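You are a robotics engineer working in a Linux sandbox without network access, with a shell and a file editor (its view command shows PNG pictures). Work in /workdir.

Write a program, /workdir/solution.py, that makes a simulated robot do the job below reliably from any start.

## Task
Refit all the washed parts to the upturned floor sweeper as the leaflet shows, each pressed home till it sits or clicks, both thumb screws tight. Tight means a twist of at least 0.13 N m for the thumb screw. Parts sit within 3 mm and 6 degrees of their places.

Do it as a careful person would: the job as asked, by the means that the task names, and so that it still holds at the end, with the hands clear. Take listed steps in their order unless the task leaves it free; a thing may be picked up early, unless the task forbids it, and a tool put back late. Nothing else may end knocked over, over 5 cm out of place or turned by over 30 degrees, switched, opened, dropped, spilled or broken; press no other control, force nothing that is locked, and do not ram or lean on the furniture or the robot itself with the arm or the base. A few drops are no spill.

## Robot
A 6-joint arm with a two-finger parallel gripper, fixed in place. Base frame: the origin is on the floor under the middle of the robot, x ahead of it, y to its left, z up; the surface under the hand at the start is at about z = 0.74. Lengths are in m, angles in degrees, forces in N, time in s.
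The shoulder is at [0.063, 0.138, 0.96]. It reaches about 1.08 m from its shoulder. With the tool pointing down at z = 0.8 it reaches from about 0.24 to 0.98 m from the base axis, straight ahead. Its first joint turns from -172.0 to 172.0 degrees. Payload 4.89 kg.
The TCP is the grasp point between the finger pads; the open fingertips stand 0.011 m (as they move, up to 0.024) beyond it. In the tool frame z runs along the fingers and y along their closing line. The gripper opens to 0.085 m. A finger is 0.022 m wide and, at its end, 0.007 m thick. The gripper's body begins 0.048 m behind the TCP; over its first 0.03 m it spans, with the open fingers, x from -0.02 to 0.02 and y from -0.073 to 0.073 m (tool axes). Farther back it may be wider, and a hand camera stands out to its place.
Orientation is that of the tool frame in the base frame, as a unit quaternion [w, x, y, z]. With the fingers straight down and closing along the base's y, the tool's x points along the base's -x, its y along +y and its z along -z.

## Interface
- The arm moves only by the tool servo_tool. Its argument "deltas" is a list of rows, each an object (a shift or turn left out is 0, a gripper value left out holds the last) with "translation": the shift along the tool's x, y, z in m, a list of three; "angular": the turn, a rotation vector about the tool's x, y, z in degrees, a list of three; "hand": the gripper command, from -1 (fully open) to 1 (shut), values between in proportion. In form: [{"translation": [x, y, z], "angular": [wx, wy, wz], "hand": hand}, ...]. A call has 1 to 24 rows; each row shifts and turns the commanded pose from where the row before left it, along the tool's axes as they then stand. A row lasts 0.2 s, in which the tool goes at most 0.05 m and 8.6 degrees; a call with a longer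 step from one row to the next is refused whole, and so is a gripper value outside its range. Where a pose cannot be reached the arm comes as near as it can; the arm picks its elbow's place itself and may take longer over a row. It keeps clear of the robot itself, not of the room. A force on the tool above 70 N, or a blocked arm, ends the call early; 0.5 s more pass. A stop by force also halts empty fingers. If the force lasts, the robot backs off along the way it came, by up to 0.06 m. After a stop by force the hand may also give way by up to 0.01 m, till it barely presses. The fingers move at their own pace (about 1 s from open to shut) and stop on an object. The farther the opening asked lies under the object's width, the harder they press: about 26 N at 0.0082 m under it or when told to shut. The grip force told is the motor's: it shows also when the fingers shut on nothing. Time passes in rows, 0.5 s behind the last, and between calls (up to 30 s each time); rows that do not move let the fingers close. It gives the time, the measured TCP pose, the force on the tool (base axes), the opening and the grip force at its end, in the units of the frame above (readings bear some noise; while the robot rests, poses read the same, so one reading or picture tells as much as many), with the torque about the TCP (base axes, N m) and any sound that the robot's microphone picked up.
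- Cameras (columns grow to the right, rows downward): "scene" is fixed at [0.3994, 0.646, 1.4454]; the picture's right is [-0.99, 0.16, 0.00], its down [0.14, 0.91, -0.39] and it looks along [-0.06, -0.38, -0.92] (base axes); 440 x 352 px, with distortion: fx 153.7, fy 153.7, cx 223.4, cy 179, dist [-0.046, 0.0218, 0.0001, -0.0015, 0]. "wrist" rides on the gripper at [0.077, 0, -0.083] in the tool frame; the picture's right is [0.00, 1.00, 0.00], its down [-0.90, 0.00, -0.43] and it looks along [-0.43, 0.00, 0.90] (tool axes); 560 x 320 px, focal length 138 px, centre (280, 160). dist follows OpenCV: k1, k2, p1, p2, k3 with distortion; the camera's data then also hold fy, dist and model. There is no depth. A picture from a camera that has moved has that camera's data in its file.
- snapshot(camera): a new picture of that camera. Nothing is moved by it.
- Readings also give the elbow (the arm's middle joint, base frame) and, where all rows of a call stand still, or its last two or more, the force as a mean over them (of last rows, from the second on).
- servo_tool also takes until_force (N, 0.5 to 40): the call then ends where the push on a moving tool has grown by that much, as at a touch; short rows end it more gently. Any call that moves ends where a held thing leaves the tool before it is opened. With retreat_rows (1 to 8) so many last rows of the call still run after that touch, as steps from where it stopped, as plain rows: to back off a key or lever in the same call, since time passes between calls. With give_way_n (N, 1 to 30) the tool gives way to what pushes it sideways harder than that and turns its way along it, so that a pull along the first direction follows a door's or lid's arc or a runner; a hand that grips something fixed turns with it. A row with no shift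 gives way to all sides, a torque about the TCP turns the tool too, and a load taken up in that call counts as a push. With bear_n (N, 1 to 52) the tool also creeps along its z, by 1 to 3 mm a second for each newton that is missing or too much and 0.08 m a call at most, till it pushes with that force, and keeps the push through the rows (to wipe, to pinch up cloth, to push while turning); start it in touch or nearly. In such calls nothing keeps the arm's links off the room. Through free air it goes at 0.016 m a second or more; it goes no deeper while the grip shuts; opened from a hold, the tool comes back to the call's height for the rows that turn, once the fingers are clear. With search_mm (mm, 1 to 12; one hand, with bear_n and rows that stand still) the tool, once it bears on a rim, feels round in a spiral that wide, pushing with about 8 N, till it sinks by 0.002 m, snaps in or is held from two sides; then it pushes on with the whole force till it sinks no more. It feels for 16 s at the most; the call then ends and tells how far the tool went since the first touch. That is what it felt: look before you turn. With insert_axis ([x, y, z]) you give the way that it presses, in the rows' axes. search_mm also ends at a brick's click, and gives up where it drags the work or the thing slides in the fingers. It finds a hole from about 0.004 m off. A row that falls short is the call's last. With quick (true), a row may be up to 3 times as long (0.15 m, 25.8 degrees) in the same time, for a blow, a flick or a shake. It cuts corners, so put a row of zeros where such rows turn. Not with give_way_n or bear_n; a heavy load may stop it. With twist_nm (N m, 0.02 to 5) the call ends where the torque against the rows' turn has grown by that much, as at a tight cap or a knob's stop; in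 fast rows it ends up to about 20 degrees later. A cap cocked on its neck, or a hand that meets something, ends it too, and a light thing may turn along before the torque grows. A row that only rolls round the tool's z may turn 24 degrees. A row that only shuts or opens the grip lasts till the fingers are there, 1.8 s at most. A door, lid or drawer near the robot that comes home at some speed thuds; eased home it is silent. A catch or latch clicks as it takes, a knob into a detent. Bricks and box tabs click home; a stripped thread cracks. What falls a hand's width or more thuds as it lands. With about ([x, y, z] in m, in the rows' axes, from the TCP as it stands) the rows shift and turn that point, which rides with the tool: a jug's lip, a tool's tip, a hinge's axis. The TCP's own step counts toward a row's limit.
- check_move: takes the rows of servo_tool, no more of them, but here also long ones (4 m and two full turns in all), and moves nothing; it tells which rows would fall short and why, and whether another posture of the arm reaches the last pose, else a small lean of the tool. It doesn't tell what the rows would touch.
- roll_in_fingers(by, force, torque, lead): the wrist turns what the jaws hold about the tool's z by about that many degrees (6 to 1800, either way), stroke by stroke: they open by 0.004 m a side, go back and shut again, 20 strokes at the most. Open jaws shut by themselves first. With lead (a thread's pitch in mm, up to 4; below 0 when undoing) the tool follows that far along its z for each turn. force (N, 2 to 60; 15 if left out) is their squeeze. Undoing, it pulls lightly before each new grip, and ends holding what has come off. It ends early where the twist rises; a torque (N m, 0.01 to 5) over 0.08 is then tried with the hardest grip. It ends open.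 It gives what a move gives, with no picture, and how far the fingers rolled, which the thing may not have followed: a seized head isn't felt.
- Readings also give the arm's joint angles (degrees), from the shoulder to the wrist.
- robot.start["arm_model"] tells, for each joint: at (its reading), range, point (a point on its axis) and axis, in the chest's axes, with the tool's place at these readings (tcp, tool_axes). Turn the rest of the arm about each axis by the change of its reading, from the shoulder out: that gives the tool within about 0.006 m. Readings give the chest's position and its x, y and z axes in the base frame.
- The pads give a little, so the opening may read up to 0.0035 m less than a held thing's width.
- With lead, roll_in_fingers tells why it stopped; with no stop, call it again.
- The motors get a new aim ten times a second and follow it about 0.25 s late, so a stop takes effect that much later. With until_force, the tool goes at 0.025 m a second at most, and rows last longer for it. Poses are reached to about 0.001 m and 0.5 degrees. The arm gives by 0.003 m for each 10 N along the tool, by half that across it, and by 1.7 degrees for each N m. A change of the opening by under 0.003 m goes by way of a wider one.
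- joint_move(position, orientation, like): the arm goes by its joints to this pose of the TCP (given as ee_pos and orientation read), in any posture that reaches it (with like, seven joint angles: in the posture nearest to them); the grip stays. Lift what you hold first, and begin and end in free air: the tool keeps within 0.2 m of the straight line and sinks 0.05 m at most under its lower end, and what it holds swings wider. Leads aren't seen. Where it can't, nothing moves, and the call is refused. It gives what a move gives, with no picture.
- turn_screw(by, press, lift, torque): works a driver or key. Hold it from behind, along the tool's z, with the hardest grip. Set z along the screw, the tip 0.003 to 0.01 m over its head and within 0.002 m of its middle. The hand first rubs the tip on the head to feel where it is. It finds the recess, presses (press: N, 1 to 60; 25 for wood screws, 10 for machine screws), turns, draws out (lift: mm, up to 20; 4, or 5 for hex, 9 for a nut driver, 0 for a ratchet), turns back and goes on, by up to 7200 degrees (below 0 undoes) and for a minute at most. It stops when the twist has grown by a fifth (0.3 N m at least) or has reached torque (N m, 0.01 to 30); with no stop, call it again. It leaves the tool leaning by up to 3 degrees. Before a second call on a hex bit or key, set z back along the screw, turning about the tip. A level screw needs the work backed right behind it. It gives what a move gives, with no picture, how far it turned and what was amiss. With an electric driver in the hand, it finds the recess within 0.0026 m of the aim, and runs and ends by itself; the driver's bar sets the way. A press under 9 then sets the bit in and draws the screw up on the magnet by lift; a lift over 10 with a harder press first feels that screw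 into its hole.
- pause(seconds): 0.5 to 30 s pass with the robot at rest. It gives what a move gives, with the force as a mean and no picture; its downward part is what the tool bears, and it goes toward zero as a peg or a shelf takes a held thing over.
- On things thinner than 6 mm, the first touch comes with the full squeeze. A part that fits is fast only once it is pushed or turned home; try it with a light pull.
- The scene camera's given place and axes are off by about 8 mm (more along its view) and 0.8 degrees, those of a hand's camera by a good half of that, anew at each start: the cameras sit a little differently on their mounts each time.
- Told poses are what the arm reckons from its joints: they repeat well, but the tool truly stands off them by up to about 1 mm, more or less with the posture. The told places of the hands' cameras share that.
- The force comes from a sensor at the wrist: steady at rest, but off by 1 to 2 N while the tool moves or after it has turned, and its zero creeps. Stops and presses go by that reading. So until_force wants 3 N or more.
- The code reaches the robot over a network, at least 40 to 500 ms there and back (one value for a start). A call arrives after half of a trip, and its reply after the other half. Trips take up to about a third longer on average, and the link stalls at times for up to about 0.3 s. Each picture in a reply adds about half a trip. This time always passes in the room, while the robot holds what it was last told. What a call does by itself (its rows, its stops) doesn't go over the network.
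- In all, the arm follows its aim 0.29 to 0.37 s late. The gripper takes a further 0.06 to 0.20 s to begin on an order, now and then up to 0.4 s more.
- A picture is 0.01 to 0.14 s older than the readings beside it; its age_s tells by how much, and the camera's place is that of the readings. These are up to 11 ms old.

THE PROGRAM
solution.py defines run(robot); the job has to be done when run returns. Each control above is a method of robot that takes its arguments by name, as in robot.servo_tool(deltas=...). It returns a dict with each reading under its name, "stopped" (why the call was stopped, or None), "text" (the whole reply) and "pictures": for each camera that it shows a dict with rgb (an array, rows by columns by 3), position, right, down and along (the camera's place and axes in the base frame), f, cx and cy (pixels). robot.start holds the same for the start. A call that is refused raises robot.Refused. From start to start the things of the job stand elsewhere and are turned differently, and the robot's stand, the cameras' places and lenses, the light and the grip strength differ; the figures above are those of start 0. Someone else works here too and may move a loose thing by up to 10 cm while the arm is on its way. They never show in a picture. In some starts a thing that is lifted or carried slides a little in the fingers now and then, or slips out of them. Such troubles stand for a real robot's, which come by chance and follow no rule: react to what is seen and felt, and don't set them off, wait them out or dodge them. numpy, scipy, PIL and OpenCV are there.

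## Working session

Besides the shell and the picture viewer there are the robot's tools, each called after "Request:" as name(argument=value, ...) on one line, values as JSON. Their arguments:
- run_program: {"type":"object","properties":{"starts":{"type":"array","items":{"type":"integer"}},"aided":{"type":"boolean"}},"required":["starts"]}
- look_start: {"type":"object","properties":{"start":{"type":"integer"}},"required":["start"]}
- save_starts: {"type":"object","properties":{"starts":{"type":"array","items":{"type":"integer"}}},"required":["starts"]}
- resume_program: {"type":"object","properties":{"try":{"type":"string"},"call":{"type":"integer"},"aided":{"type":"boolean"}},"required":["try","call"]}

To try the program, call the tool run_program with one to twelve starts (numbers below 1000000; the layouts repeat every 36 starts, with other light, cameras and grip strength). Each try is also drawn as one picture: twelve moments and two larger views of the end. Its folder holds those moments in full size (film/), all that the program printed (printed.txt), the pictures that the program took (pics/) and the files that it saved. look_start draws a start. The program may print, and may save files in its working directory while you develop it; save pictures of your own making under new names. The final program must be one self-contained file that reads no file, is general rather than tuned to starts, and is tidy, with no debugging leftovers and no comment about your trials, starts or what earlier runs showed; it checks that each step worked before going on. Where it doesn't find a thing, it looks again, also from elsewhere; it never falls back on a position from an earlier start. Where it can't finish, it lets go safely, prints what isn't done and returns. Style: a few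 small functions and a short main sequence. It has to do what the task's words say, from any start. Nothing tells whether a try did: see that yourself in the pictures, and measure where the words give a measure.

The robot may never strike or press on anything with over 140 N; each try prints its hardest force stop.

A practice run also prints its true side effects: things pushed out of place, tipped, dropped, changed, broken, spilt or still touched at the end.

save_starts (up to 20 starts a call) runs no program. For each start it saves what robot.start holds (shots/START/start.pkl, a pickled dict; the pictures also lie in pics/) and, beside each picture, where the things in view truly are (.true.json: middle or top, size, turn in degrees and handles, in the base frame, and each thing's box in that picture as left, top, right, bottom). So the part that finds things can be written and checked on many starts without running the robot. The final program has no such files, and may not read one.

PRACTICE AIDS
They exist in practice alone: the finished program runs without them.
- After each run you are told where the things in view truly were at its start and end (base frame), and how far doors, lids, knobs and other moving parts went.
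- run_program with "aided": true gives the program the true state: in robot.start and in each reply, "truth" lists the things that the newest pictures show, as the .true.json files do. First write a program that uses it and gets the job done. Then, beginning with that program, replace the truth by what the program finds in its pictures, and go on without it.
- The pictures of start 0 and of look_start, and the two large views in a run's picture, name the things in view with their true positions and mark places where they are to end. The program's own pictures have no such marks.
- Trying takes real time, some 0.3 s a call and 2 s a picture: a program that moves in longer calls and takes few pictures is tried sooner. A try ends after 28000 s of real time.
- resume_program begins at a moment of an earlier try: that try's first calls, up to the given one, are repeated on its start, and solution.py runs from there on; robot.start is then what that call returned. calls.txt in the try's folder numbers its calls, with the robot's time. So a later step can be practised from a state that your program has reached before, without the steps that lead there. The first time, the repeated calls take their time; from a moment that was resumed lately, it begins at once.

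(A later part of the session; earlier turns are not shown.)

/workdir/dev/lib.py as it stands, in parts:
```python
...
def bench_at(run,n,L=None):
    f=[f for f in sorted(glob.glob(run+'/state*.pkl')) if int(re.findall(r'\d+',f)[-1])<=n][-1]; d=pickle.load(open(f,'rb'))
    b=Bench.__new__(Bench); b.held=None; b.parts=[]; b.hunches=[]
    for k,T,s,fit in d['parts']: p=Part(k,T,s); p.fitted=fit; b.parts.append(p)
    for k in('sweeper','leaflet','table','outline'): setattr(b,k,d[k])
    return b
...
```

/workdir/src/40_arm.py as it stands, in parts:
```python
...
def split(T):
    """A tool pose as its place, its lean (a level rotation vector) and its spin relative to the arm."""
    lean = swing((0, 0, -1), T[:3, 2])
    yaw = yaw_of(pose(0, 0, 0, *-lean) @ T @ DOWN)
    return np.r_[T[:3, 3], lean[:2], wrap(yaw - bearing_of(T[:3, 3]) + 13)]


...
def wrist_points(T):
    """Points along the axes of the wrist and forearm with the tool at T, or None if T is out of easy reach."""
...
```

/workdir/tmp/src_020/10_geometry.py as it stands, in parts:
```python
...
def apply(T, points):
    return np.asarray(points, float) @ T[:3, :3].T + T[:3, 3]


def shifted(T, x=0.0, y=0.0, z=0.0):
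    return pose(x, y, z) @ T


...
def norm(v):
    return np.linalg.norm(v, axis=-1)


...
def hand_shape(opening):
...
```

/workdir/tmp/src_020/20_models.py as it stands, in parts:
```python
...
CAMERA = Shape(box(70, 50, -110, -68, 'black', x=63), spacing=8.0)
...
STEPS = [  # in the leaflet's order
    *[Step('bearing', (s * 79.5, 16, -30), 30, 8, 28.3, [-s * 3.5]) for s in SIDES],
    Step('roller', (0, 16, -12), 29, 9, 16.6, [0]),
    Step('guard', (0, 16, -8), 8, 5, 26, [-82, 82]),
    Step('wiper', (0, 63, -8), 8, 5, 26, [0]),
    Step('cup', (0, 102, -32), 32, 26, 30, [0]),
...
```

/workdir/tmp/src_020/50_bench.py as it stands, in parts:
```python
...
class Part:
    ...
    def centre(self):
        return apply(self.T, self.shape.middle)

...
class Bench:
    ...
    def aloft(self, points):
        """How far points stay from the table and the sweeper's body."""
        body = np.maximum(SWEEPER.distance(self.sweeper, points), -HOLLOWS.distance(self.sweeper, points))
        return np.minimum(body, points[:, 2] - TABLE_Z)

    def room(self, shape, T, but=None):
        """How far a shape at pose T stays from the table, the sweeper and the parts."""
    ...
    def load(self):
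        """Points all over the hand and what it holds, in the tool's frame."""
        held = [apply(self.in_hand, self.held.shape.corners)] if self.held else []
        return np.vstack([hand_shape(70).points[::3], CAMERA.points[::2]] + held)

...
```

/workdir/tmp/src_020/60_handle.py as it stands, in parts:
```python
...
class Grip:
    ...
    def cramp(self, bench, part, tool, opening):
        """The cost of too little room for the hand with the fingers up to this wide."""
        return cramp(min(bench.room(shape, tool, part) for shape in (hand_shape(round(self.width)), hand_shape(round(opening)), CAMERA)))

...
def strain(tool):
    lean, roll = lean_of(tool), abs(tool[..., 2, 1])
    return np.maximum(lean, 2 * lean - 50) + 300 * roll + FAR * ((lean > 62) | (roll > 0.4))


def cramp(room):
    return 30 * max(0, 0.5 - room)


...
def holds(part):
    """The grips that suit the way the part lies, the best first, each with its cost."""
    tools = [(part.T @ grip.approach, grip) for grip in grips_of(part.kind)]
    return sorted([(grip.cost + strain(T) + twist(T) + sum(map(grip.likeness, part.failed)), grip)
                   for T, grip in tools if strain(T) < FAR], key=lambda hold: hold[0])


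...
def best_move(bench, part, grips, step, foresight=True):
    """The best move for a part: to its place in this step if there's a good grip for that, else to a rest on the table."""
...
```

Request:
run_program(starts=[9,26,27,32,33,34,42,46,48,51,52,54], aided=true)

```text
start 9: the program ran to its end; ended at 1264 s after 428 calls; force stops 0; side effects: none; picture: runs/020_start9/film.png
truly, at the start (base frame, m): floor sweeper body middle [0.438, 0.411, 0.776], turned -44.0 degrees; roller bearing middle [0.263, 0.782, 0.754], turned -32.0 degrees; roller bearing middle [0.257, 0.719, 0.754], turned 3.0 degrees; brush roller middle [0.164, 0.56, 0.762], turned -45.0 degrees; battery pack middle [0.363, 0.736, 0.758], turned -12.0 degrees; battery cover middle [0.247, 0.594, 0.747], turned -54.0 degrees; pleated filter middle [0.704, 0.126, 0.757], turned -57.0 degrees; pleated filter middle [0.064, 0.7, 0.757], turned -76.0 degrees; wheel unit middle [0.714, 0.018, 0.769], turned 62.0 degrees; corner brush middle [0.162, 0.748, 0.751], turned 67.0 degrees; thumb screw middle [0.074, 0.538, 0.756], turned 42.0 degrees; wheel unit middle [0.768, 0.374, 0.769], turned -41.0 degrees; corner brush middle [0.859, 0.313, 0.751], turned 174.0 degrees; thumb screw middle [0.232, 0.353, 0.756], turned -60.0 degrees; roller guard middle [0.549, 0.127, 0.753], turned -47.0 degrees; wiper strip middle [0.604, 0.252, 0.753], turned -34.0 degrees
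truly, at the end (base frame, m): floor sweeper body middle [0.437, 0.411, 0.776], turned -44.0 degrees; brush roller middle [0.448, 0.423, 0.79], turned 135.0 degrees; battery cover middle [0.393, 0.367, 0.809], turned 135.0 degrees; wheel unit middle [0.364, 0.505, 0.804], turned 136.0 degrees; corner brush middle [0.309, 0.393, 0.813], turned 76.0 degrees; thumb screw middle [0.439, 0.322, 0.809], turned 99.0 degrees; wheel unit middle [0.532, 0.34, 0.804], turned -45.0 degrees; corner brush middle [0.421, 0.284, 0.813], turned -164.0 degrees; thumb screw middle [0.348, 0.412, 0.809], turned -12.0 degrees; roller guard middle [0.448, 0.422, 0.807], turned -44.0 degrees; wiper strip middle [0.481, 0.456, 0.807], turned -45.0 degrees; front caster middle [0.352, 0.325, 0.811], turned 136.0 degrees; dust cup middle [0.508, 0.484, 0.792], turned 136.0 degrees; dust cup lid middle [0.508, 0.484, 0.817], turned 136.0 degrees; leaflet middle [0.635, 0.617, 0.873], turned -45.0 degrees; roller holder middle [0.151, 0.547, 0.753], turned -45.0 degrees
battery: the fingers missed it
All parts are fitted and both screws are tight.

start 26: the program ran to its end; ended at 1377 s after 470 calls; force stops 0; side effects: none; picture: runs/020_start26/film.png
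truly, at the start (base frame, m): floor sweeper body middle [0.473, 0.455, 0.776], turned -48.0 degrees; roller bearing middle [0.042, 0.635, 0.754], turned 108.0 degrees; roller bearing middle [0.065, 0.783, 0.754], turned -127.0 degrees; brush roller middle [0.204, 0.601, 0.762], turned -41.0 degrees; battery pack middle [0.229, 0.769, 0.758], turned -28.0 degrees; battery cover middle [0.275, 0.636, 0.747], turned -45.0 degrees; pleated filter middle [0.929, 0.366, 0.757], turned -84.0 degrees; pleated filter middle [0.083, 0.703, 0.757], turned -31.0 degrees; wheel unit middle [0.682, 0.061, 0.769], turned 108.0 degrees; corner brush middle [0.383, 0.798, 0.751], turned -163.0 degrees; thumb screw middle [0.41, 0.665, 0.756], turned 69.0 degrees; wheel unit middle [0.853, 0.412, 0.769], turned 127.0 degrees; corner brush middle [0.745, 0.339, 0.751], turned 173.0 degrees; thumb screw middle [0.349, 0.727, 0.756], turned -3.0 degrees; roller guard middle [0.567, 0.163, 0.753], turned -41.0 degrees; wiper strip middle [0.645, 0.213, 0.753], turned -42.0 degrees
truly, at the end (base frame, m): floor sweeper body middle [0.471, 0.458, 0.776], turned -49.0 degrees; brush roller middle [0.484, 0.469, 0.79], turned 131.0 degrees; battery cover middle [0.425, 0.417, 0.809], turned 130.0 degrees; wheel unit middle [0.407, 0.558, 0.804], turned 130.0 degrees; corner brush middle [0.445, 0.332, 0.813], turned -173.0 degrees; thumb screw middle [0.383, 0.466, 0.809], turned -13.0 degrees; wheel unit middle [0.561, 0.379, 0.804], turned 131.0 degrees; corner brush middle [0.343, 0.45, 0.813], turned 72.0 degrees; thumb screw middle [0.466, 0.369, 0.809], turned -102.0 degrees; roller guard middle [0.484, 0.468, 0.807], turned -49.0 degrees; wiper strip middle [0.519, 0.499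, 0.808], turned -49.0 degrees; front caster middle [0.38, 0.379, 0.811], turned 129.0 degrees; dust cup middle [0.549, 0.524, 0.792], turned -50.0 degrees; dust cup lid middle [0.549, 0.524, 0.818], turned -49.0 degrees; leaflet middle [0.668, 0.663, 0.873], turned -43.0 degrees; roller holder middle [0.193, 0.589, 0.753], turned -41.0 degrees
wiper: it slipped out of the fingers
brush: it slipped out of the fingers
All parts are fitted and both screws are tight.

start 27: the program ran to its end; ended at 1221 s after 413 calls; force stops 0; side effects: none; picture: runs/020_start27/film.png
truly, at the start (base frame, m): floor sweeper body middle [0.431, 0.414, 0.776], turned -46.0 degrees; roller bearing middle [0.13, 0.463, 0.754], turned -127.0 degrees; roller bearing middle [0.37, 0.639, 0.754], turned 20.0 degrees; brush roller middle [0.175, 0.555, 0.762], turned -49.0 degrees; battery pack middle [0.109, 0.795, 0.758], turned -64.0 degrees; battery cover middle [0.212, 0.629, 0.747], turned -49.0 degrees; pleated filter middle [0.815, 0.451, 0.757], turned 154.0 degrees; pleated filter middle [0.091, 0.695, 0.757], turned -134.0 degrees; wheel unit middle [0.79, 0.075, 0.769], turned 29.0 degrees; corner brush middle [0.388, 0.822, 0.751], turned -176.0 degrees; thumb screw middle [0.034, 0.66, 0.756], turned 13.0 degrees; wheel unit middle [0.663, 0.362, 0.769], turned -64.0 degrees; corner brush middle [0.687, 0.0, 0.751], turned -175.0 degrees; thumb screw middle [0.293, 0.671, 0.756], turned 157.0 degrees; roller guard middle [0.53, 0.13, 0.753], turned -53.0 degrees; wiper strip middle [0.773, 0.312, 0.753], turned -80.0 degrees
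truly, at the end (base frame, m): floor sweeper body middle [0.431, 0.415, 0.776], turned -47.0 degrees; brush roller middle [0.443, 0.426, 0.79], turned 133.0 degrees; battery cover middle [0.386, 0.373, 0.809], turned 133.0 degrees; wheel unit middle [0.524, 0.34, 0.804], turned 134.0 degrees; corner brush middle [0.406, 0.276, 0.813], turned -46.0 degrees; thumb screw middle [0.342, 0.419, 0.809], turned -19.0 degrees; wheel unit middle [0.362, 0.512, 0.804], turned -47.0 degrees; corner brush middle [0.291, 0.399, 0.813], turned -47.0 degrees; thumb screw middle [0.43, 0.326, 0.809], turned 84.0 degrees; roller guard middle [0.443, 0.426, 0.807], turned -47.0 degrees; wiper strip middle [0.477, 0.458, 0.807], turned 133.0 degrees; front caster middle [0.343, 0.332, 0.811], turned 134.0 degrees; dust cup middle [0.505, 0.485, 0.792], turned -47.0 degrees; dust cup lid middle [0.505, 0.485, 0.817], turned -47.0 degrees; leaflet middle [0.625, 0.667, 0.873], turned -40.0 degrees; roller holder middle [0.162, 0.544, 0.753], turned -49.0 degrees
All parts are fitted and both screws are tight.

start 32: the program ran to its end; ended at 1308 s after 429 calls; force stops 0; side effects: none; picture: runs/020_start32/film.png
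truly, at the start (base frame, m): floor sweeper body middle [0.45, 0.453, 0.776], turned -48.0 degrees; roller bearing middle [0.424, 0.886, 0.754], turned -36.0 degrees; roller bearing middle [0.266, 0.746, 0.754], turned -175.0 degrees; brush roller middle [0.156, 0.605, 0.762], turned -41.0 degrees; battery pack middle [0.459, 0.807, 0.758], turned -7.0 degrees; battery cover middle [0.26, 0.628, 0.747], turned -58.0 degrees; pleated filter middle [0.901, 0.157, 0.757], turned 143.0 degrees; pleated filter middle [0.187, 0.753, 0.757], turned 36.0 degrees; wheel unit middle [0.705, 0.367, 0.769], turned -88.0 degrees; corner brush middle [0.372, 0.739, 0.751], turned -69.0 degrees; thumb screw middle [0.271, 0.818, 0.756], turned -98.0 degrees; wheel unit middle [0.613, 0.297, 0.769], turned -105.0 degrees; corner brush middle [0.809, 0.275, 0.751], turned -123.0 degrees; thumb screw middle [0.112, 0.736, 0.756], turned -141.0 degrees; roller guard middle [0.651, 0.108, 0.753], turned 153.0 degrees; wiper strip middle [0.685, 0.197, 0.753], turned -46.0 degrees
truly, at the end (base frame, m): floor sweeper body middle [0.45, 0.453, 0.776], turned -48.0 degrees; brush roller middle [0.462, 0.463, 0.79], turned 132.0 degrees; battery cover middle [0.404, 0.411, 0.809], turned 132.0 degrees; wheel unit middle [0.541, 0.376, 0.804], turned -48.0 degrees; corner brush middle [0.427, 0.326, 0.813], turned -167.0 degrees; thumb screw middle [0.447, 0.364, 0.809], turned -116.0 degrees; wheel unit middle [0.382, 0.551, 0.804], turned -48.0 degrees; corner brush middle [0.314, 0.45, 0.813], turned -168.0 degrees; thumb screw middle [0.361, 0.458, 0.809], turned 139.0 degrees; roller guard middle [0.462, 0.464, 0.807], turned 132.0 degrees; wiper strip middle [0.497, 0.495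, 0.807], turned -48.0 degrees; front caster middle [0.361, 0.371, 0.811], turned -48.0 degrees; dust cup middle [0.525, 0.522, 0.792], turned 132.0 degrees; dust cup lid middle [0.525, 0.522, 0.817], turned -47.0 degrees; leaflet middle [0.733, 0.643, 0.873], turned -51.0 degrees; roller holder middle [0.144, 0.592, 0.753], turned -41.0 degrees
bearing: the fingers missed it
All parts are fitted and both screws are tight.

start 33: the program ran to its end; ended at 1894 s after 614 calls; force stops 0; side effects: none; picture: runs/020_start33/film.png
truly, at the start (base frame, m): floor sweeper body middle [0.375, 0.437, 0.776], turned -42.0 degrees; roller bearing middle [0.27, 0.606, 0.754], turned 157.0 degrees; roller bearing middle [0.222, 0.819, 0.754], turned -57.0 degrees; brush roller middle [0.129, 0.595, 0.762], turned -45.0 degrees; battery pack middle [0.334, 0.777, 0.758], turned -172.0 degrees; battery cover middle [0.155, 0.664, 0.747], turned 136.0 degrees; pleated filter middle [0.604, 0.047, 0.757], turned 97.0 degrees; pleated filter middle [0.253, 0.953, 0.757], turned -97.0 degrees; wheel unit middle [0.803, 0.361, 0.769], turned -139.0 degrees; corner brush middle [0.226, 0.73, 0.751], turned -46.0 degrees; thumb screw middle [0.295, 0.71, 0.756], turned -37.0 degrees; wheel unit middle [0.611, 0.392, 0.769], turned -44.0 degrees; corner brush middle [0.658, 0.321, 0.751], turned -85.0 degrees; thumb screw middle [0.14, 0.467, 0.756], turned -142.0 degrees; roller guard middle [0.522, 0.187, 0.753], turned -41.0 degrees; wiper strip middle [0.735, 0.119, 0.753], turned 155.0 degrees
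truly, at the end (base frame, m): floor sweeper body middle [0.375, 0.436, 0.776], turned -42.0 degrees; brush roller middle [0.386, 0.448, 0.79], turned 138.0 degrees; battery cover middle [0.333, 0.389, 0.809], turned 138.0 degrees; wheel unit middle [0.473, 0.369, 0.804], turned -42.0 degrees; corner brush middle [0.361, 0.296, 0.813], turned -46.0 degrees; thumb screw middle [0.381, 0.347, 0.809], turned -142.0 degrees; wheel unit middle [0.298, 0.527, 0.804], turned -42.0 degrees; corner brush middle [0.239, 0.421, 0.813], turned -162.0 degrees; thumb screw middle [0.286, 0.433, 0.809], turned 47.0 degrees; roller guard middle [0.386, 0.448, 0.807], turned -42.0 degrees; wiper strip middle [0.417, 0.483, 0.807], turned -42.0 degrees; front caster middle [0.294, 0.346, 0.811], turned 138.0 degrees; dust cup middle [0.443, 0.512, 0.792], turned -42.0 degrees; dust cup lid middle [0.443, 0.512, 0.817], turned 138.0 degrees; roller holder middle [0.116, 0.583, 0.753], turned -45.0 degrees; leaflet middle [0.634, 0.663, 0.873], turned -45.0 degrees
wiper: it slipped out of the fingers
filter: it slipped out of the fingers
filter: it slipped out of the fingers
filter: it slipped out of the fingers
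cover: something is in the way of the fingers
brush: it slipped out of the fingers
brush: something is in the way of the fingers
brush: something is in the way of the fingers
brush: something is in the way of the fingers
brush: something is in the way of the fingers
All parts are fitted and both screws are tight.

start 34: the program ran to its end; ended at 1315 s after 404 calls; force stops 0; side effects: none; picture: runs/020_start34/film.png
truly, at the start (base frame, m): floor sweeper body middle [0.352, 0.402, 0.776], turned -41.0 degrees; roller bearing middle [0.12, 0.727, 0.754], turned 133.0 degrees; roller bearing middle [0.058, 0.482, 0.754], turned 55.0 degrees; brush roller middle [0.074, 0.595, 0.762], turned -45.0 degrees; battery pack middle [0.116, 0.886, 0.758], turned 74.0 degrees; battery cover middle [0.169, 0.608, 0.747], turned -44.0 degrees; pleated filter middle [0.723, 0.434, 0.757], turned -55.0 degrees; pleated filter middle [0.244, 0.717, 0.757], turned -14.0 degrees; wheel unit middle [0.56, 0.289, 0.769], turned 33.0 degrees; corner brush middle [0.286, 0.643, 0.751], turned -54.0 degrees; thumb screw middle [0.127, 0.456, 0.756], turned 97.0 degrees; wheel unit middle [0.857, 0.234, 0.769], turned -35.0 degrees; corner brush middle [0.741, 0.307, 0.751], turned -140.0 degrees; thumb screw middle [-0.045, 0.581, 0.756], turned -153.0 degrees; roller guard middle [0.463, 0.122, 0.753], turned -41.0 degrees; wiper strip middle [0.505, 0.204, 0.753], turned -42.0 degrees
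truly, at the end (base frame, m): floor sweeper body middle [0.352, 0.402, 0.776], turned -41.0 degrees; brush roller middle [0.363, 0.414, 0.79], turned 139.0 degrees; battery cover middle [0.312, 0.357, 0.809], turned 139.0 degrees; wheel unit middle [0.275, 0.493, 0.804], turned 138.0 degrees; corner brush middle [0.215, 0.373, 0.813], turned -43.0 degrees; thumb screw middle [0.263, 0.398, 0.809], turned 50.0 degrees; wheel unit middle [0.452, 0.336, 0.804], turned -41.0 degrees; corner brush middle [0.343, 0.274, 0.813], turned -161.0 degrees; thumb screw middle [0.359, 0.314, 0.809], turned 130.0 degrees; roller guard middle [0.363, 0.414, 0.807], turned -41.0 degrees; wiper strip middle [0.394, 0.45, 0.807], turned -41.0 degrees; front caster middle [0.272, 0.312, 0.811], turned -41.0 degrees; dust cup middle [0.42, 0.479, 0.792], turned 139.0 degrees; dust cup lid middle [0.42, 0.479, 0.817], turned -41.0 degrees; leaflet middle [0.534, 0.685, 0.873], turned -52.0 degrees; roller holder middle [0.063, 0.585, 0.753], turned -45.0 degrees
All parts are fitted and both screws are tight.

start 42: the program ran to its end; ended at 1304 s after 440 calls; force stops 0; side effects: none; picture: runs/020_start42/film.png
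truly, at the start (base frame, m): floor sweeper body middle [0.507, 0.428, 0.776], turned -46.0 degrees; roller bearing middle [0.175, 0.729, 0.754], turned 6.0 degrees; roller bearing middle [0.229, 0.744, 0.754], turned 73.0 degrees; brush roller middle [0.235, 0.56, 0.762], turned -45.0 degrees; battery pack middle [0.427, 0.673, 0.758], turned 117.0 degrees; battery cover middle [0.329, 0.642, 0.747], turned -43.0 degrees; pleated filter middle [0.754, 0.238, 0.757], turned -145.0 degrees; pleated filter middle [0.2, 0.817, 0.757], turned -83.0 degrees; wheel unit middle [0.917, 0.246, 0.769], turned 171.0 degrees; corner brush middle [0.338, 0.838, 0.751], turned 3.0 degrees; thumb screw middle [0.189, 0.474, 0.756], turned 180.0 degrees; wheel unit middle [0.718, 0.34, 0.769], turned 137.0 degrees; corner brush middle [0.807, 0.31, 0.751], turned -149.0 degrees; thumb screw middle [0.107, 0.628, 0.756], turned 120.0 degrees; roller guard middle [0.61, 0.135, 0.753], turned -40.0 degrees; wiper strip middle [0.66, 0.24, 0.753], turned -60.0 degrees
truly, at the end (base frame, m): floor sweeper body middle [0.507, 0.428, 0.776], turned -47.0 degrees; brush roller middle [0.52, 0.438, 0.79], turned 133.0 degrees; battery cover middle [0.462, 0.385, 0.809], turned 133.0 degrees; wheel unit middle [0.6, 0.353, 0.804], turned -47.0 degrees; corner brush middle [0.494, 0.292, 0.813], turned 72.0 degrees; thumb screw middle [0.418, 0.432, 0.809], turned -141.0 degrees; wheel unit middle [0.438, 0.525, 0.804], turned 134.0 degrees; corner brush middle [0.371, 0.423, 0.813], turned -171.0 degrees; thumb screw middle [0.506, 0.339, 0.809], turned 92.0 degrees; roller guard middle [0.519, 0.439, 0.807], turned -47.0 degrees; wiper strip middle [0.553, 0.471, 0.807], turned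 -47.0 degrees; front caster middle [0.419, 0.345, 0.811], turned 134.0 degrees; dust cup middle [0.582, 0.497, 0.792], turned 133.0 degrees; dust cup lid middle [0.582, 0.497, 0.817], turned -47.0 degrees; leaflet middle [0.749, 0.611, 0.873], turned -41.0 degrees; roller holder middle [0.223, 0.548, 0.753], turned -45.0 degrees
bearing: the fingers missed it
wheel: it slipped out of the fingers
All parts are fitted and both screws are tight.

start 46: the program ran to its end; ended at 1589 s after 523 calls; force stops 0; side effects: none; picture: runs/020_start46/film.png
truly, at the start (base frame, m): floor sweeper body middle [0.551, 0.395, 0.776], turned -46.0 degrees; roller bearing middle [0.254, 0.734, 0.754], turned -178.0 degrees; roller bearing middle [0.415, 0.736, 0.754], turned -69.0 degrees; brush roller middle [0.305, 0.56, 0.762], turned -45.0 degrees; battery pack middle [0.494, 0.804, 0.758], turned -165.0 degrees; battery cover middle [0.47, 0.597, 0.747], turned -133.0 degrees; pleated filter middle [0.801, 0.171, 0.757], turned 31.0 degrees; pleated filter middle [0.298, 0.678, 0.757], turned -23.0 degrees; wheel unit middle [0.908, 0.349, 0.769], turned 45.0 degrees; corner brush middle [0.342, 0.778, 0.751], turned -164.0 degrees; thumb screw middle [0.444, 0.674, 0.756], turned 66.0 degrees; wheel unit middle [0.815, 0.377, 0.769], turned -60.0 degrees; corner brush middle [1.022, 0.321, 0.751], turned 65.0 degrees; thumb screw middle [0.313, 0.417, 0.756], turned 118.0 degrees; roller guard middle [0.689, 0.13, 0.753], turned -45.0 degrees; wiper strip middle [0.863, 0.056, 0.753], turned 121.0 degrees
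truly, at the end (base frame, m): floor sweeper body middle [0.551, 0.396, 0.776], turned -47.0 degrees; brush roller middle [0.563, 0.407, 0.79], turned 133.0 degrees; battery cover middle [0.507, 0.355, 0.809], turned 134.0 degrees; wheel unit middle [0.644, 0.322, 0.804], turned 133.0 degrees; corner brush middle [0.423, 0.383, 0.813], turned 79.0 degrees; thumb screw middle [0.55, 0.307, 0.809], turned 59.0 degrees; wheel unit middle [0.482, 0.493, 0.804], turned -47.0 degrees; corner brush middle [0.542, 0.25, 0.813], turned -38.0 degrees; thumb screw middle [0.462, 0.4, 0.809], turned 102.0 degrees; roller guard middle [0.563, 0.407, 0.807], turned -47.0 degrees; wiper strip middle [0.597, 0.44, 0.807], turned 133.0 degrees; front caster middle [0.463, 0.313, 0.811], turned -46.0 degrees; dust cup middle [0.625, 0.466, 0.792], turned -47.0 degrees; dust cup lid middle [0.625, 0.466, 0.817], turned -47.0 degrees; roller holder middle [0.295, 0.55, 0.753], turned -46.0 degrees; leaflet middle [0.795, 0.649, 0.873], turned -51.0 degrees
screw: it did not come tight: the grip shut on nothing
screw: it is stuck
wheel: it slipped out of the fingers
brush: it sits askew in the fingers
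brush: it sits askew in the fingers
brush: it sits askew in the fingers
All parts are fitted and both screws are tight.

start 48: the program ran to its end; ended at 1342 s after 437 calls; force stops 0; side effects: none; picture: runs/020_start48/film.png
truly, at the start (base frame, m): floor sweeper body middle [0.467, 0.451, 0.776], turned -47.0 degrees; roller bearing middle [0.353, 0.651, 0.754], turned -80.0 degrees; roller bearing middle [0.42, 0.697, 0.754], turned 160.0 degrees; brush roller middle [0.039, 0.645, 0.757], turned -47.0 degrees; battery pack middle [0.427, 0.924, 0.758], turned -104.0 degrees; battery cover middle [0.251, 0.65, 0.747], turned -46.0 degrees; pleated filter middle [0.727, 0.191, 0.757], turned -168.0 degrees; pleated filter middle [0.178, 0.837, 0.757], turned 56.0 degrees; wheel unit middle [0.962, 0.334, 0.769], turned -132.0 degrees; corner brush middle [0.301, 0.777, 0.751], turned -18.0 degrees; thumb screw middle [0.311, 0.686, 0.756], turned 29.0 degrees; wheel unit middle [0.781, 0.419, 0.769], turned 143.0 degrees; corner brush middle [0.834, 0.34, 0.751], turned 161.0 degrees; thumb screw middle [0.172, 0.491, 0.756], turned -151.0 degrees; roller guard middle [0.589, 0.149, 0.753], turned -40.0 degrees; wiper strip middle [0.713, 0.061, 0.753], turned 63.0 degrees
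truly, at the end (base frame, m): floor sweeper body middle [0.466, 0.453, 0.776], turned -46.0 degrees; brush roller middle [0.478, 0.463, 0.79], turned 133.0 degrees; battery cover middle [0.421, 0.409, 0.809], turned 134.0 degrees; wheel unit middle [0.559, 0.378, 0.804], turned 134.0 degrees; corner brush middle [0.326, 0.436, 0.813], turned -47.0 degrees; thumb screw middle [0.465, 0.363, 0.809], turned 55.0 degrees; wheel unit middle [0.396, 0.549, 0.804], turned 133.0 degrees; corner brush middle [0.446, 0.325, 0.813], turned -169.0 degrees; thumb screw middle [0.377, 0.456, 0.809], turned 143.0 degrees; roller guard middle [0.478, 0.464, 0.807], turned -47.0 degrees; wiper strip middle [0.512, 0.496, 0.807], turned -47.0 degrees; front caster middle [0.378, 0.369, 0.811], turned -46.0 degrees; dust cup middle [0.54, 0.523, 0.792], turned 133.0 degrees; dust cup lid middle [0.54, 0.523, 0.817], turned -46.0 degrees; leaflet middle [0.638, 0.732, 0.873], turned -45.0 degrees; roller holder middle [0.187, 0.583, 0.753], turned -45.0 degrees
All parts are fitted and both screws are tight.

start 51: the program ran to its end; ended at 873 s after 260 calls; force stops 0; side effects: none; picture: runs/020_start51/film.png
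truly, at the start (base frame, m): floor sweeper body middle [0.472, 0.347, 0.776], turned 130.0 degrees; roller bearing middle [0.403, 0.76, 0.754], turned 154.0 degrees; roller bearing middle [0.352, 0.687, 0.754], turned 101.0 degrees; brush roller middle [0.199, 0.525, 0.762], turned -45.0 degrees; battery pack middle [0.255, 0.684, 0.758], turned -5.0 degrees; battery cover middle [0.337, 0.583, 0.747], turned 139.0 degrees; pleated filter middle [0.7, 0.171, 0.757], turned -35.0 degrees; pleated filter middle [0.395, 0.637, 0.757], turned -43.0 degrees; wheel unit middle [0.77, 0.351, 0.769], turned -41.0 degrees; corner brush middle [0.342, 0.8, 0.751], turned -94.0 degrees; thumb screw middle [0.171, 0.421, 0.756], turned 147.0 degrees; wheel unit middle [0.88, 0.47, 0.769], turned -55.0 degrees; corner brush middle [0.792, 0.008, 0.751], turned 34.0 degrees; thumb screw middle [0.041, 0.656, 0.756], turned 157.0 degrees; roller guard middle [0.602, 0.047, 0.753], turned 122.0 degrees; wiper strip middle [0.668, 0.273, 0.753], turned 44.0 degrees
truly, at the end (base frame, m): floor sweeper body middle [0.472, 0.347, 0.776], turned 130.0 degrees; brush roller middle [0.46, 0.338, 0.79], turned 130.0 degrees; battery pack middle [0.255, 0.684, 0.758], turned -5.0 degrees; battery cover middle [0.337, 0.583, 0.747], turned 139.0 degrees; pleated filter middle [0.395, 0.637, 0.757], turned -43.0 degrees; wheel unit middle [0.771, 0.351, 0.77], turned -41.0 degrees; corner brush middle [0.342, 0.8, 0.751], turned -94.0 degrees; thumb screw middle [0.171, 0.421, 0.756], turned 147.0 degrees; wheel unit middle [0.88, 0.47, 0.769], turned -55.0 degrees; thumb screw middle [0.041, 0.656, 0.756], turned 157.0 degrees; roller guard middle [0.46, 0.337, 0.807], turned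 130.0 degrees; wiper strip middle [0.643, 0.302, 0.745], turned 53.0 degrees; front caster middle [0.208, 0.8, 0.761], turned 131.0 degrees; dust cup middle [0.854, 0.255, 0.762], turned -64.0 degrees; leaflet middle [0.623, 0.634, 0.873], turned -49.0 degrees; roller holder middle [0.187, 0.512, 0.753], turned -45.0 degrees
wiper: it slipped out of the fingers
wiper: something is in the way of the fingers
wiper: something is in the way of the fingers
wiper: something is in the way of the fingers
wiper: something is in the way of the fingers
wiper: something is in the way of the fingers
wiper: something is in the way of the fingers
wiper: something is in the way of the fingers
wiper: something is in the way of the fingers
wiper: something is in the way of the fingers
Stopped: the wiper could not be fitted. Not fitted: wiper, cup, battery, filter, filter, lid, cover, screw, screw, caster, wheel, wheel, brush, brush

start 52: the program ran to its end; ended at 1282 s after 435 calls; force stops 0; side effects: none; picture: runs/020_start52/film.png
truly, at the start (base frame, m): floor sweeper body middle [0.555, 0.003, 0.776], turned -87.0 degrees; roller bearing middle [0.705, 0.199, 0.754], turned 122.0 degrees; roller bearing middle [0.441, 0.435, 0.754], turned -71.0 degrees; brush roller middle [0.556, 0.219, 0.76], turned 176.0 degrees; battery pack middle [0.865, 0.356, 0.758], turned 3.0 degrees; battery cover middle [0.721, 0.283, 0.747], turned 180.0 degrees; pleated filter middle [0.816, -0.455, 0.757], turned -87.0 degrees; pleated filter middle [0.656, 0.443, 0.757], turned 173.0 degrees; wheel unit middle [0.657, -0.214, 0.769], turned 25.0 degrees; corner brush middle [0.595, 0.308, 0.751], turned -85.0 degrees; thumb screw middle [0.548, 0.376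, 0.756], turned -56.0 degrees; wheel unit middle [0.683, -0.3, 0.769], turned -105.0 degrees; corner brush middle [0.632, -0.412, 0.751], turned -85.0 degrees; thumb screw middle [0.529, 0.291, 0.756], turned 145.0 degrees; roller guard middle [0.43, -0.329, 0.753], turned -91.0 degrees; wiper strip middle [0.502, -0.271, 0.753], turned -80.0 degrees
truly, at the end (base frame, m): floor sweeper body middle [0.554, 0.004, 0.776], turned -87.0 degrees; brush roller middle [0.571, 0.004, 0.79], turned 93.0 degrees; battery cover middle [0.492, 0.001, 0.809], turned 93.0 degrees; wheel unit middle [0.563, 0.123, 0.804], turned 93.0 degrees; corner brush middle [0.437, 0.081, 0.813], turned -86.0 degrees; thumb screw middle [0.496, -0.063, 0.809], turned -55.0 degrees; wheel unit middle [0.577, -0.113, 0.804], turned -87.0 degrees; corner brush middle [0.446, -0.086, 0.813], turned -86.0 degrees; thumb screw middle [0.489, 0.064, 0.809], turned 174.0 degrees; roller guard middle [0.57, 0.005, 0.807], turned -87.0 degrees; wiper strip middle [0.617, 0.008, 0.807], turned -87.0 degrees; front caster middle [0.433, -0.003, 0.811], turned -87.0 degrees; dust cup middle [0.656, 0.01, 0.792], turned -87.0 degrees; dust cup lid middle [0.656, 0.01, 0.817], turned 93.0 degrees; leaflet middle [0.873, -0.028, 0.873], turned -86.0 degrees; roller holder middle [0.444, 0.28, 0.753], turned -90.0 degrees
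All parts are fitted and both screws are tight.

start 54: the program ran to its end; ended at 1659 s after 532 calls; force stops 0; side effects: none; picture: runs/020_start54/film.png
truly, at the start (base frame, m): floor sweeper body middle [0.424, 0.455, 0.776], turned 45.0 degrees; roller bearing middle [0.201, 0.831, 0.754], turned -20.0 degrees; roller bearing middle [0.251, 0.925, 0.754], turned -22.0 degrees; brush roller middle [0.149, 0.618, 0.762], turned -50.0 degrees; battery pack middle [0.307, 0.84, 0.758], turned 111.0 degrees; battery cover middle [0.216, 0.662, 0.747], turned -44.0 degrees; pleated filter middle [0.714, 0.384, 0.757], turned -50.0 degrees; pleated filter middle [0.096, 0.78, 0.757], turned -169.0 degrees; wheel unit middle [0.803, 0.466, 0.769], turned 165.0 degrees; corner brush middle [0.447, 0.912, 0.751], turned 161.0 degrees; thumb screw middle [-0.018, 0.716, 0.756], turned 68.0 degrees; wheel unit middle [0.657, 0.424, 0.769], turned -45.0 degrees; corner brush middle [0.812, 0.364, 0.751], turned -131.0 degrees; thumb screw middle [0.315, 0.649, 0.756], turned 20.0 degrees; roller guard middle [0.581, 0.197, 0.753], turned 148.0 degrees; wiper strip middle [0.788, 0.127, 0.753], turned 150.0 degrees
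truly, at the end (base frame, m): floor sweeper body middle [0.422, 0.454, 0.776], turned 43.0 degrees; brush roller middle [0.413, 0.466, 0.79], turned -137.0 degrees; battery cover middle [0.464, 0.409, 0.809], turned -136.0 degrees; wheel unit middle [0.497, 0.547, 0.804], turned 43.0 degrees; corner brush middle [0.549, 0.433, 0.813], turned -78.0 degrees; thumb screw middle [0.511, 0.453, 0.809], turned 151.0 degrees; wheel unit middle [0.325, 0.385, 0.804], turned 43.0 degrees; corner brush middle [0.436, 0.326, 0.813], turned 163.0 degrees; thumb screw middle [0.418, 0.365, 0.809], turned -112.0 degrees; roller guard middle [0.411, 0.466, 0.807], turned -137.0 degrees; wiper strip middle [0.379, 0.5, 0.807], turned -137.0 degrees; front caster middle [0.505, 0.366, 0.811], turned -137.0 degrees; dust cup middle [0.352, 0.528, 0.792], turned 44.0 degrees; dust cup lid middle [0.352, 0.528, 0.817], turned -137.0 degrees; leaflet middle [0.642, 0.68, 0.873], turned -40.0 degrees; roller holder middle [0.135, 0.606, 0.753], turned -50.0 degrees
bearing: it slipped out of the fingers
guard: it slipped out of the fingers
lid: it slipped out of the fingers
wheel: it slipped out of the fingers
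All parts are fitted and both screws are tight.
```

```bash
cd /workdir; ./sm 020_start51 wiper | head -24; ./trb 020_start51 2 4 0; ./trb 020_start51 5 4 0; ./trb 020_start51 9 4 0; ls runs/020_start51/close* | tail -9 | tr '\n' ' '
```

```text
#123 recheck 1.1 [1.7 -2.7 0 0 0 -0.0] TRUE [0.4 0.9 13.] yaw 0.4 tilt 0 foot -62
#123 grip 0.0 True [0 0 38.2 0 0 0] [0 63. -8. 0 0 180]
#128 TROUBLE it slipped out of the fingers
#135 recheck 1.4 [13.2 29.2 7.9 101.8 19.4 15.3] TRUE [1.6 -0.1 12.4] yaw 0.1 tilt 103 foot -66
#139 recheck 1.2 [0.2 -0.0 -0.1 0 0.0 0] TRUE [1.4 0 12.6] yaw 0.1 tilt 103 foot -66
#139 grip 530.4 False [10.5 16.2 9.2 -95.6 35.4 -44.5] [592.9 94.5 799.6 107.4 -44.5 95.5]
#141 TROUBLE something is in the way of the fingers
#148 recheck 1.6 [0.0 -0.0 -0.0 0 0.0 0] TRUE [1.3 0 12.6] yaw 0.1 tilt 103 foot -66
#152 recheck 1.3 [0.1 0.0 0.1 0 -0.1 0.0] TRUE [1.2 0 12.5] yaw 0.2 tilt 103 foot -66
#152 grip 554.0 False [7.5 17.8 8.8 -98.2 28.4 -35.7] [592.9 94.5 799.6 107.4 -44.5 95.5]
#154 TROUBLE something is in the way of the fingers
#161 recheck 1.6 [-0.2 0.0 0.0 0 0.1 -0.0] TRUE [1.4 0 12.5] yaw 0.0 tilt 103 foot -66
#165 recheck 1.3 [0.0 -0.0 -0.1 0 -0.0 0.0] TRUE [1.4 0 12.7] yaw 0.1 tilt 103 foot -66
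#165 grip 570.4 False [10.5 16.2 9.2 -95.6 35.4 -44.5] [592.9 94.5 799.6 107.4 -44.5 95.5]
#167 TROUBLE something is in the way of the fingers
#174 recheck 1.6 [-0.0 0.0 0.1 0 0.0 0] TRUE [1.4 0 12.5] yaw 0.1 tilt 103 foot -66
#178 recheck 1.3 [-0.0 -0.0 -0.2 0 -0.0 0.0] TRUE [1.5 0 12.7] yaw 0.2 tilt 103 foot -66
#178 grip 584.2 False [10.5 16.2 9.2 -95.6 35.4 -44.5] [592.9 94.5 799.6 107.4 -44.5 95.5]
#180 TROUBLE something is in the way of the fingers
#188 recheck 1.6 [0.2 0.0 0.1 0 0.1 -0.0] TRUE [1.2 0 12.5] yaw 0.0 tilt 103 foot -66
#192 recheck 1.3 [0.0 -0.0 -0.2 0 0.0 -0.0] TRUE [1.2 0 12.8] yaw -0.0 tilt 103 foot -66
#192 grip 601.0 False [10.5 16.2 9.2 -95.6 35.4 -44.5] [592.9 94.5 799.6 107.4 -44.5 95.5]
#194 TROUBLE something is in the way of the fingers
#201 recheck 1.5 [-0.1 0.0 0.0 0 -0.0 0.0] TRUE [1.4 0 12.7] yaw 0.0 tilt 103 foot -66
recheck wiper 1.27 [0.23 -0.04 -0.19 0. 0.02 -0.] TRUE [1.4 -0. 12.6] yaw 0.1 tilt 103 foot -66
grip wiper 530.49 False [10.58 16.28 9.24 -95.62 35.47 -44.59] [592.94 94.59 799.65 107.46 -44.51 95.56]
 #140 15 p [652.2 306. 816.] F [-0.6 0.3 2.6] w 60.4 
 #141 12 {uf6} p [652.3 305.8 811.2] F [1.1 -0.9 0.2] w 60.4 STOP4 
TROUBLE something is in the way of the fingers
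recheck wiper 1.35 [-0.08 -0.05 -0.2 -0. -0.08 0.02] TRUE [1.5 0. 12.7] yaw 0.2 tilt 103 foot -66
grip wiper 584.21 False [10.58 16.28 9.24 -95.62 35.47 -44.59] [592.94 94.59 799.65 107.46 -44.51 95.56]
 #179 17 p [652.4 303.4 816.7] F [-0.1 0.1 0.1] w 72.4 
 #180 13 {uf6} p [653. 303.7 772.2] F [-0.4 0.1 -0.8] w 72.4 STOP12 
TROUBLE something is in the way of the fingers
recheck wiper 1.25 [0.37 -0.05 -0.22 -0. 0.01 -0.] TRUE [1. 0. 12.8] yaw 0.1 tilt 103 foot -66
grip wiper 633.64 False [10.58 16.28 9.24 -95.62 35.47 -44.59] [592.94 94.59 799.65 107.46 -44.51 95.56]
 #232 13 p [650.5 308.2 817.6] F [2.3 -0.6 1.1] w 48.4 
 #233 13 {uf6} p [651.1 307.9 815.9] F [0.8 -0.2 0.] w 48.4 STOP3 
TROUBLE something is in the way of the fingers
runs/020_start51/close139.pkl runs/020_start51/close152.pkl runs/020_start51/close165.pkl runs/020_start51/close178.pkl runs/020_start51/close192.pkl runs/020_start51/close205.pkl runs/020_start51/close218.pkl runs/020_start51/close231.pkl runs/020_start51/close244.pkl 
```

```bash
cd /workdir && ./show runs/020_start51 133 137 139; cat > tmp/w.py <<'P'
from dev.lib import *
run='runs/020_start51'; b=bench_at(run,139); w=[p for p in b.parts if p.kind=='wiper'][0]; w.T=pickle.load(open(run+'/close152.pkl','rb'))['T']
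m=best_move(b,w,holds(w),STEPS[4]); g=m.grip; T=w.T@g.approach
print(m.cost,g.skew,g.gape,g.width,split(T),strain(T),g.cramp(b,w,T,g.gape))
for nm,sh in (('hand',hand_shape(round(g.gape))),('cam',CAMERA)):
    print(nm,[round(b.room(sh,shifted(T,z=z),w),1) for z in (0,10,20,40,55)], b.aloft(apply(T,sh.points)).min())
print(wrist_points(T)[:8].round(),b.aloft(wrist_points(T)[:8]))
print([(p.kind,p.centre.round()) for p in b.parts if norm(p.centre-w.centre)<200],w.centre,b.sweeper[:3,3])
P
./py tmp/w.py
```

```text
530.4618221351452 -24 60.0 26.0 [651.82 305.83 761.61 -24.09  43.93  14.7 ] 51.347122451702276 80.47177107976154
hand [np.float64(-1.4), np.float64(-1.4), np.float64(-1.4), np.float64(-1.4), np.float64(4.2)] -1.447806780519869
cam [np.float64(25.0), np.float64(25.0), np.float64(25.0), np.float64(25.0), np.float64(25.0)] 40.37922063810689
[[720. 343. 827.]
 [739. 354. 845.]
 [757. 364. 862.]
 [776. 374. 880.]
 [794. 384. 898.]
 [813. 394. 915.]
 [831. 404. 933.]
 [815. 395. 917.]] [ 87.04 104.68 122.33 139.97 157.61 167.72 175.54 168.1 ]
[('bearing', array([511., 275., 784.])), ('wiper', array([640., 303., 746.])), ('roller', array([460., 336., 790.])), ('filter', array([700., 170., 751.])), ('wheel', array([770., 350., 764.])), ('guard', array([460., 336., 802.]))] [639.72 302.86 745.74] [472.05 346.6  801.71]
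```

View /workdir/tmp/a.png

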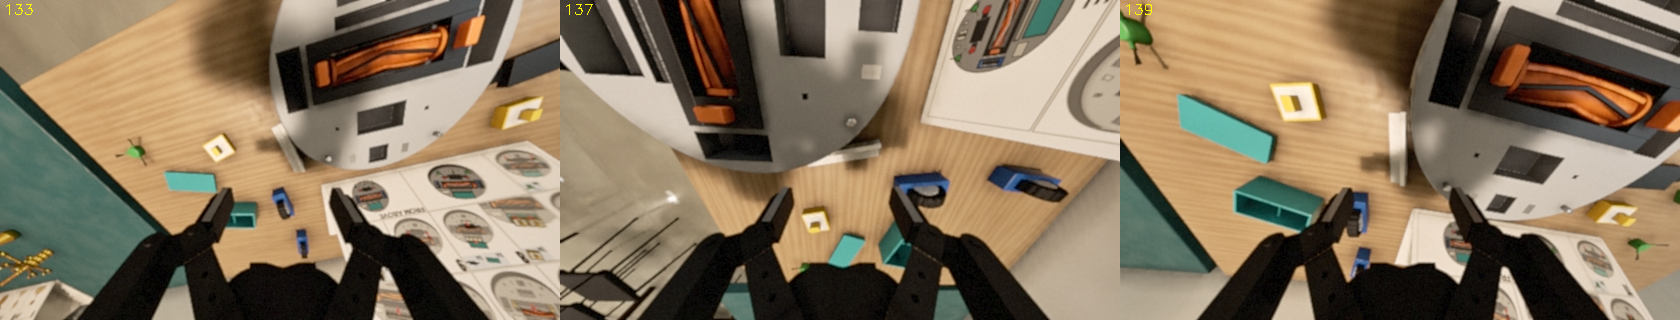

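```bash
cd /workdir && ./sm 020_start33 brush | head -34; ./sm 020_start33 cover | head -5; echo; ./sm 020_start46 screw | head -14; ./trb 020_start46 1 12 0;  ./sm 020_start46 brush | head -24
```

```text
#462 recheck 1.2 [-0.6 0.2 0 0 0 -0.3] TRUE [-5.6 3.3 11.] yaw 60.4 tilt 0 foot -62
#462 grip 0.0 True [6.6 3.8 28. 0 0 30] [-84. -106. 0 0 0 0]
#468 slid [-0.8 -0.4 0 0 0 0.0] TRUE [-5.8 3.8 10.4] yaw 60.7 tilt 0 foot 25
#476 proud [0.2] snap
#480 recheck 1.2 [0.8 0.2 0 0 0 -0.1] TRUE [-6.5 3.3 11.] yaw 60.1 tilt 0 foot -62
#480 grip 0.0 True [6.6 3.8 28. 0 0 30] [84. -106. 0 0 0 0]
#485 TROUBLE it slipped out of the fingers
#492 recheck 0.1 [4.6 2.8 0 0 0 0.1] TRUE [-101.9 -101.7 11.] yaw -7.1 tilt 0 foot 0
#496 recheck 0.2 [2.8 1.3 0 0 0 0.4] TRUE [-105.5 -102.2 11.] yaw -7.6 tilt 0 foot 0
#502 recheck 0.1 [2.3 1.2 0 0 0 -2.4] TRUE [-99.6 -107.4 11.] yaw -4.7 tilt 0 foot 0
#502 found 0 0.6 [351.7 702.1 740 0 0 29.3] TRUE [3.1 -3.1 11.] yaw -87.3 tilt 180 foot -62
#506 recheck 1.1 [-3.4 -2.3 21.7 -173.0 -49.5 0] TRUE [5.2 4.1 10.7] yaw 60.7 tilt 180 foot -62
#506 grip 402.6 False [0 -24.1 -0.5 90.7 -90.7 52.3] [238.4 691.6 751.1 -32.2 77.9 -115.5]
#521 recheck 0.9 [-0.3 -0.0 -0.1 0 0.8 -0.3] TRUE [6.8 2.9 11.3] yaw -31.0 tilt 69 foot -91
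#521 grip 82.3 True [0 -11. 27.7 7.8 -7.8 89.7] [84. -106. 0 0 0 0]
#524 TROUBLE something is in the way of the fingers
#532 recheck 0.9 [0 0.1 0.4 0 -0.9 0.4] TRUE [7. 2.7 10.8] yaw -32.0 tilt 69 foot -91
#536 recheck 0.9 [0.4 -0.1 -0.3 0 -0.1 0.0] TRUE [6.7 2.8 11.1] yaw -32.2 tilt 69 foot -91
#536 grip 111.2 True [0 -11. 27.7 7.8 -7.8 89.7] [84. -106. 0 0 0 0]
#539 TROUBLE something is in the way of the fingers
#547 recheck 0.8 [-0.6 0.2 0.6 0 1.4 -0.6] TRUE [7. 2.6 10.6] yaw -30.6 tilt 69 foot -91
#551 recheck 1.0 [0.3 -0.3 -0.6 0 -1.3 0.5] TRUE [7. 2.9 11.1] yaw -32.0 tilt 69 foot -91
#551 grip 140.2 True [0 -11. 27.7 7.8 -7.8 89.7] [84. -106. 0 0 0 0]
#554 TROUBLE something is in the way of the fingers
#562 recheck 0.8 [0.0 -0.0 -0.1 0 -0.7 0.3] TRUE [7.1 2.9 11.2] yaw -32.9 tilt 69 foot -91
#566 recheck 1.0 [0.1 0.0 0.1 0 0.3 -0.1] TRUE [6.9 2.9 11.1] yaw -32.5 tilt 69 foot -91
#566 grip 169.2 True [0 -11. 27.7 7.8 -7.8 89.7] [84. -106. 0 0 0 0]
#569 TROUBLE something is in the way of the fingers
#577 recheck 0.8 [-0.6 0.1 0.3 0 0.9 -0.4] TRUE [7.4 2.8 10.9] yaw -31.4 tilt 69 foot -91
#581 recheck 0.9 [0.6 -0.1 -0.2 0 0.2 -0.1] TRUE [6.6 2.9 11.2] yaw -31.1 tilt 69 foot -91
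#581 grip 181.2 False [0 -19.9 23.5 31.3 31.3 -85.9] [244.2 685.8 740 0 0 -120]
#593 recheck 1.1 [-1.0 -0.8 0 0 0 4.3] TRUE [6.6 3.4 11.] yaw -60.0 tilt 0 foot -62
#593 grip 0.0 True [-6.6 3.8 28. 0 0 150] [84. -106. 0 0 0 -120]
#599 slid [0.0 0.1 -2.5 0 0 -0.0] TRUE [7.1 2. 13.9] yaw -63.4 tilt 0 foot 25
#313 recheck 1.1 [-0.0 0.4 0 0 0 0.1] TRUE [-0.5 0.5 7.] yaw -0.0 tilt 0 foot -62
#313 grip 0.0 True [0 0 24.7 0 0 0] [0 -62. 0 0 0 0]
#315 TROUBLE something is in the way of the fingers
#322 recheck 1.1 [-0.0 -0.2 0 0 0 0] TRUE [-0.5 0.7 7.] yaw -0.1 tilt 0 foot -62
#327 recheck 1.1 [0.1 0.1 0 0 0 -0.0] TRUE [-0.7 0.6 7.] yaw 0.0 tilt 0 foot -62

#250 recheck 1.4 [-0.4 -0.6 0 0 0 -0.6] TRUE [-0.9 -0.1 16.] yaw -69.1 tilt 0 foot -62
#250 grip 0.0 True [0 0 45.4 0 0 -22.5] [-64. -62. -9. 0 0 60]
#256 slid [-0.0 0.0 0 0 0 0] TRUE [-0.5 0 16.1] yaw -68.6 tilt 2 foot 18
#274 proud [-0.0] 
#278 recheck 1.5 [0.4 -0.4 0 0 0 0.2] TRUE [-1.4 -0.5 16.] yaw 71.7 tilt 0 foot -62
#278 grip 0.0 True [0 0 45.4 0 0 -22.5] [64. -62. -9. 0 0 60]
#284 slid [-0.1 0.0 0 0 0 0] TRUE [-0.2 0.3 16.2] yaw 72.1 tilt 2 foot 19
#298 TROUBLE it did not come tight: the grip shut on nothing
#305 recheck 1.1 [0.1 0 -1.5 -0.1 0.3 0.1] TRUE [-1.5 0.4 17.6] yaw 47.1 tilt 0 foot -9
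#309 recheck 1.1 [1.0 -0.0 -0.0 -0.0 -1.7 -3.] TRUE [-2. 0.3 17.7] yaw 50.1 tilt 0 foot -9
#309 grip 110.9 False [0 0 45.4 0 0 -7.5] [694.5 153.1 740 0 0 -15.]
#314 TROUBLE it is stuck
#321 recheck 1.1 [0.6 0.3 -0.5 -0.1 -0.4 -0.8] TRUE [-2.2 0.2 18.3] yaw 51.1 tilt 0 foot -9
#325 recheck 1.2 [-0.6 -0.5 1.7 -0.4 0.0 -0.5] TRUE [-1.6 0.5 16.6] yaw 51.6 tilt 0 foot -9
end 1.5 off [0.05 -0.71 -4.78 -0.11 0.01 -0.12]
 #288 2 p [553.3 305.2 843.4] F [-0.2 -0.3 -0.1] w 27.6 
 #289 3 p [553. 304.6 885.] F [0.2 0.1 -0.3] w 27.6 
 #290 2 p [553. 304.6 885.] F [0.5 -0.3 -0.2] w 35.6 
 #291 2 p [553.1 305.8 862.8] F [0. -0.5 0.1] w 35.6 
 #292 7 {uf6} p [553.1 305.9 844.7] F [0. 0.2 0.] w 35.6 
 #293 roll_ 0 {by: 1800, force: 20, torque: 0.18, lead: 0.8} p [552.9 305.6 843.] F [-0.7 -1. -4.] w 35.6 {fingers rolled: 1020.0, strokes: 7}
 #294 2 {uf6} p [553.7 305.8 844.5] F [0.2 0.5 0.] w 35.6 
 #295 roll_ 0 {by: 1800, force: 20, torque: 0.18, lead: 0.8} p [552.6 305.8 844.3] F [-0.1 0.2 -0.4] w 35.2 {fingers rolled: 900.0, strokes: 6}
 #296 2 {uf6} p [553.7 306. 844.5] F [0.2 0.5 0.1] w 35.2 
 #297 roll_ 0 {by: 1800, force: 20, torque: 0.18, lead: 0.8} p [551.8 305.3 848.8] F [0.7 1.6 7.7] w 0.0 the grip shut on nothing {fingers rolled: 251.0, strokes: 4}
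 #298 2 p [551.7 305.1 873.7] F [1.5 1.5 7.2] w 0.0 
TROUBLE it did not come tight: the grip shut on nothing
#408 recheck 1.1 [-0.3 0.4 0 0 0 0.0] TRUE [5.6 5.7 11.] yaw -60.1 tilt 0 foot -62
#408 grip 0.0 True [6.6 3.8 28. 0 0 30] [-84. -106. 0 0 0 0]
#414 slid [0.1 0.0 0 0 0 0] TRUE [4.4 3.4 10.4] yaw -59.9 tilt 0 foot 25
#424 proud [-0.2] snap
#428 recheck 0.8 [0.6 0.9 0 0 0 0.6] TRUE [0.4 -5.6 11.] yaw -1.3 tilt 0 foot -62
#428 grip 218.9 False [-14.8 8.6 25.4 -7.8 -29.3 -29.3] [828.5 210.1 740 0 0 45.]
#440 recheck 0.6 [1.4 -0.3 0 0 0 26.9] TRUE [-1.4 -4.6 12.] yaw -26.0 tilt 69 foot -91
#440 grip 0.0 True [0 -7.7 28. 0 0 -90] [84. -106. 0 0 0 120]
#444 TROUBLE it sits askew in the fingers
#445 grip 217.0 False [0 -7.7 28. 0 0 -90] [828.5 210.1 740 0 0 120]
#455 recheck 0.5 [2.9 4.5 0 0 0 1.0] TRUE [-2.2 -5.4 12.] yaw -52.8 tilt 69 foot -91
#459 recheck 0.5 [2.1 1.4 0 0 0 -4.0] TRUE [-3.8 -7.1 12.] yaw -48.8 tilt 69 foot -91
#459 grip 0.0 True [6.6 3.8 28. 0 0 -150] [84. -106. 0 0 0 -120]
#463 TROUBLE it sits askew in the fingers
#464 grip 216.9 False [6.6 3.8 28. 0 0 -150] [828.5 210.1 740 0 0 120]
#474 recheck 0.5 [-1.4 -3.0 0 0 0 -16.3] TRUE [-2.1 -5.3 12.] yaw -28.8 tilt 69 foot -91
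#478 recheck 0.5 [-0.9 2.2 0 0 0 -0.9] TRUE [-1. -7.6 12.] yaw -27.8 tilt 69 foot -91
#478 grip 0.0 True [-6.6 3.8 28. 0 0 -30] [84. -106. 0 0 0 120]
#482 TROUBLE it sits askew in the fingers
#483 grip 217.0 False [-6.6 3.8 28. 0 0 -30] [828.5 210.1 740 0 0 0]
#493 recheck 0.5 [-2.9 7.4 0 0 0 6.9] TRUE [-0.4 -6. 12.] yaw -5.0 tilt 69 foot -91
#497 recheck 0.5 [-2.0 0.3 0 0 0 12.8] TRUE [0.2 -6.6 12.] yaw -17.8 tilt 69 foot -91
#497 grip 0.0 True [6.6 3.8 28. 0 0 30] [84. -106. 0 0 0 0]
#503 slid [0.3 0.2 0 0 0 0.0] TRUE [-2.4 -8.6 12.8] yaw -17.0 tilt 60 foot -1
```

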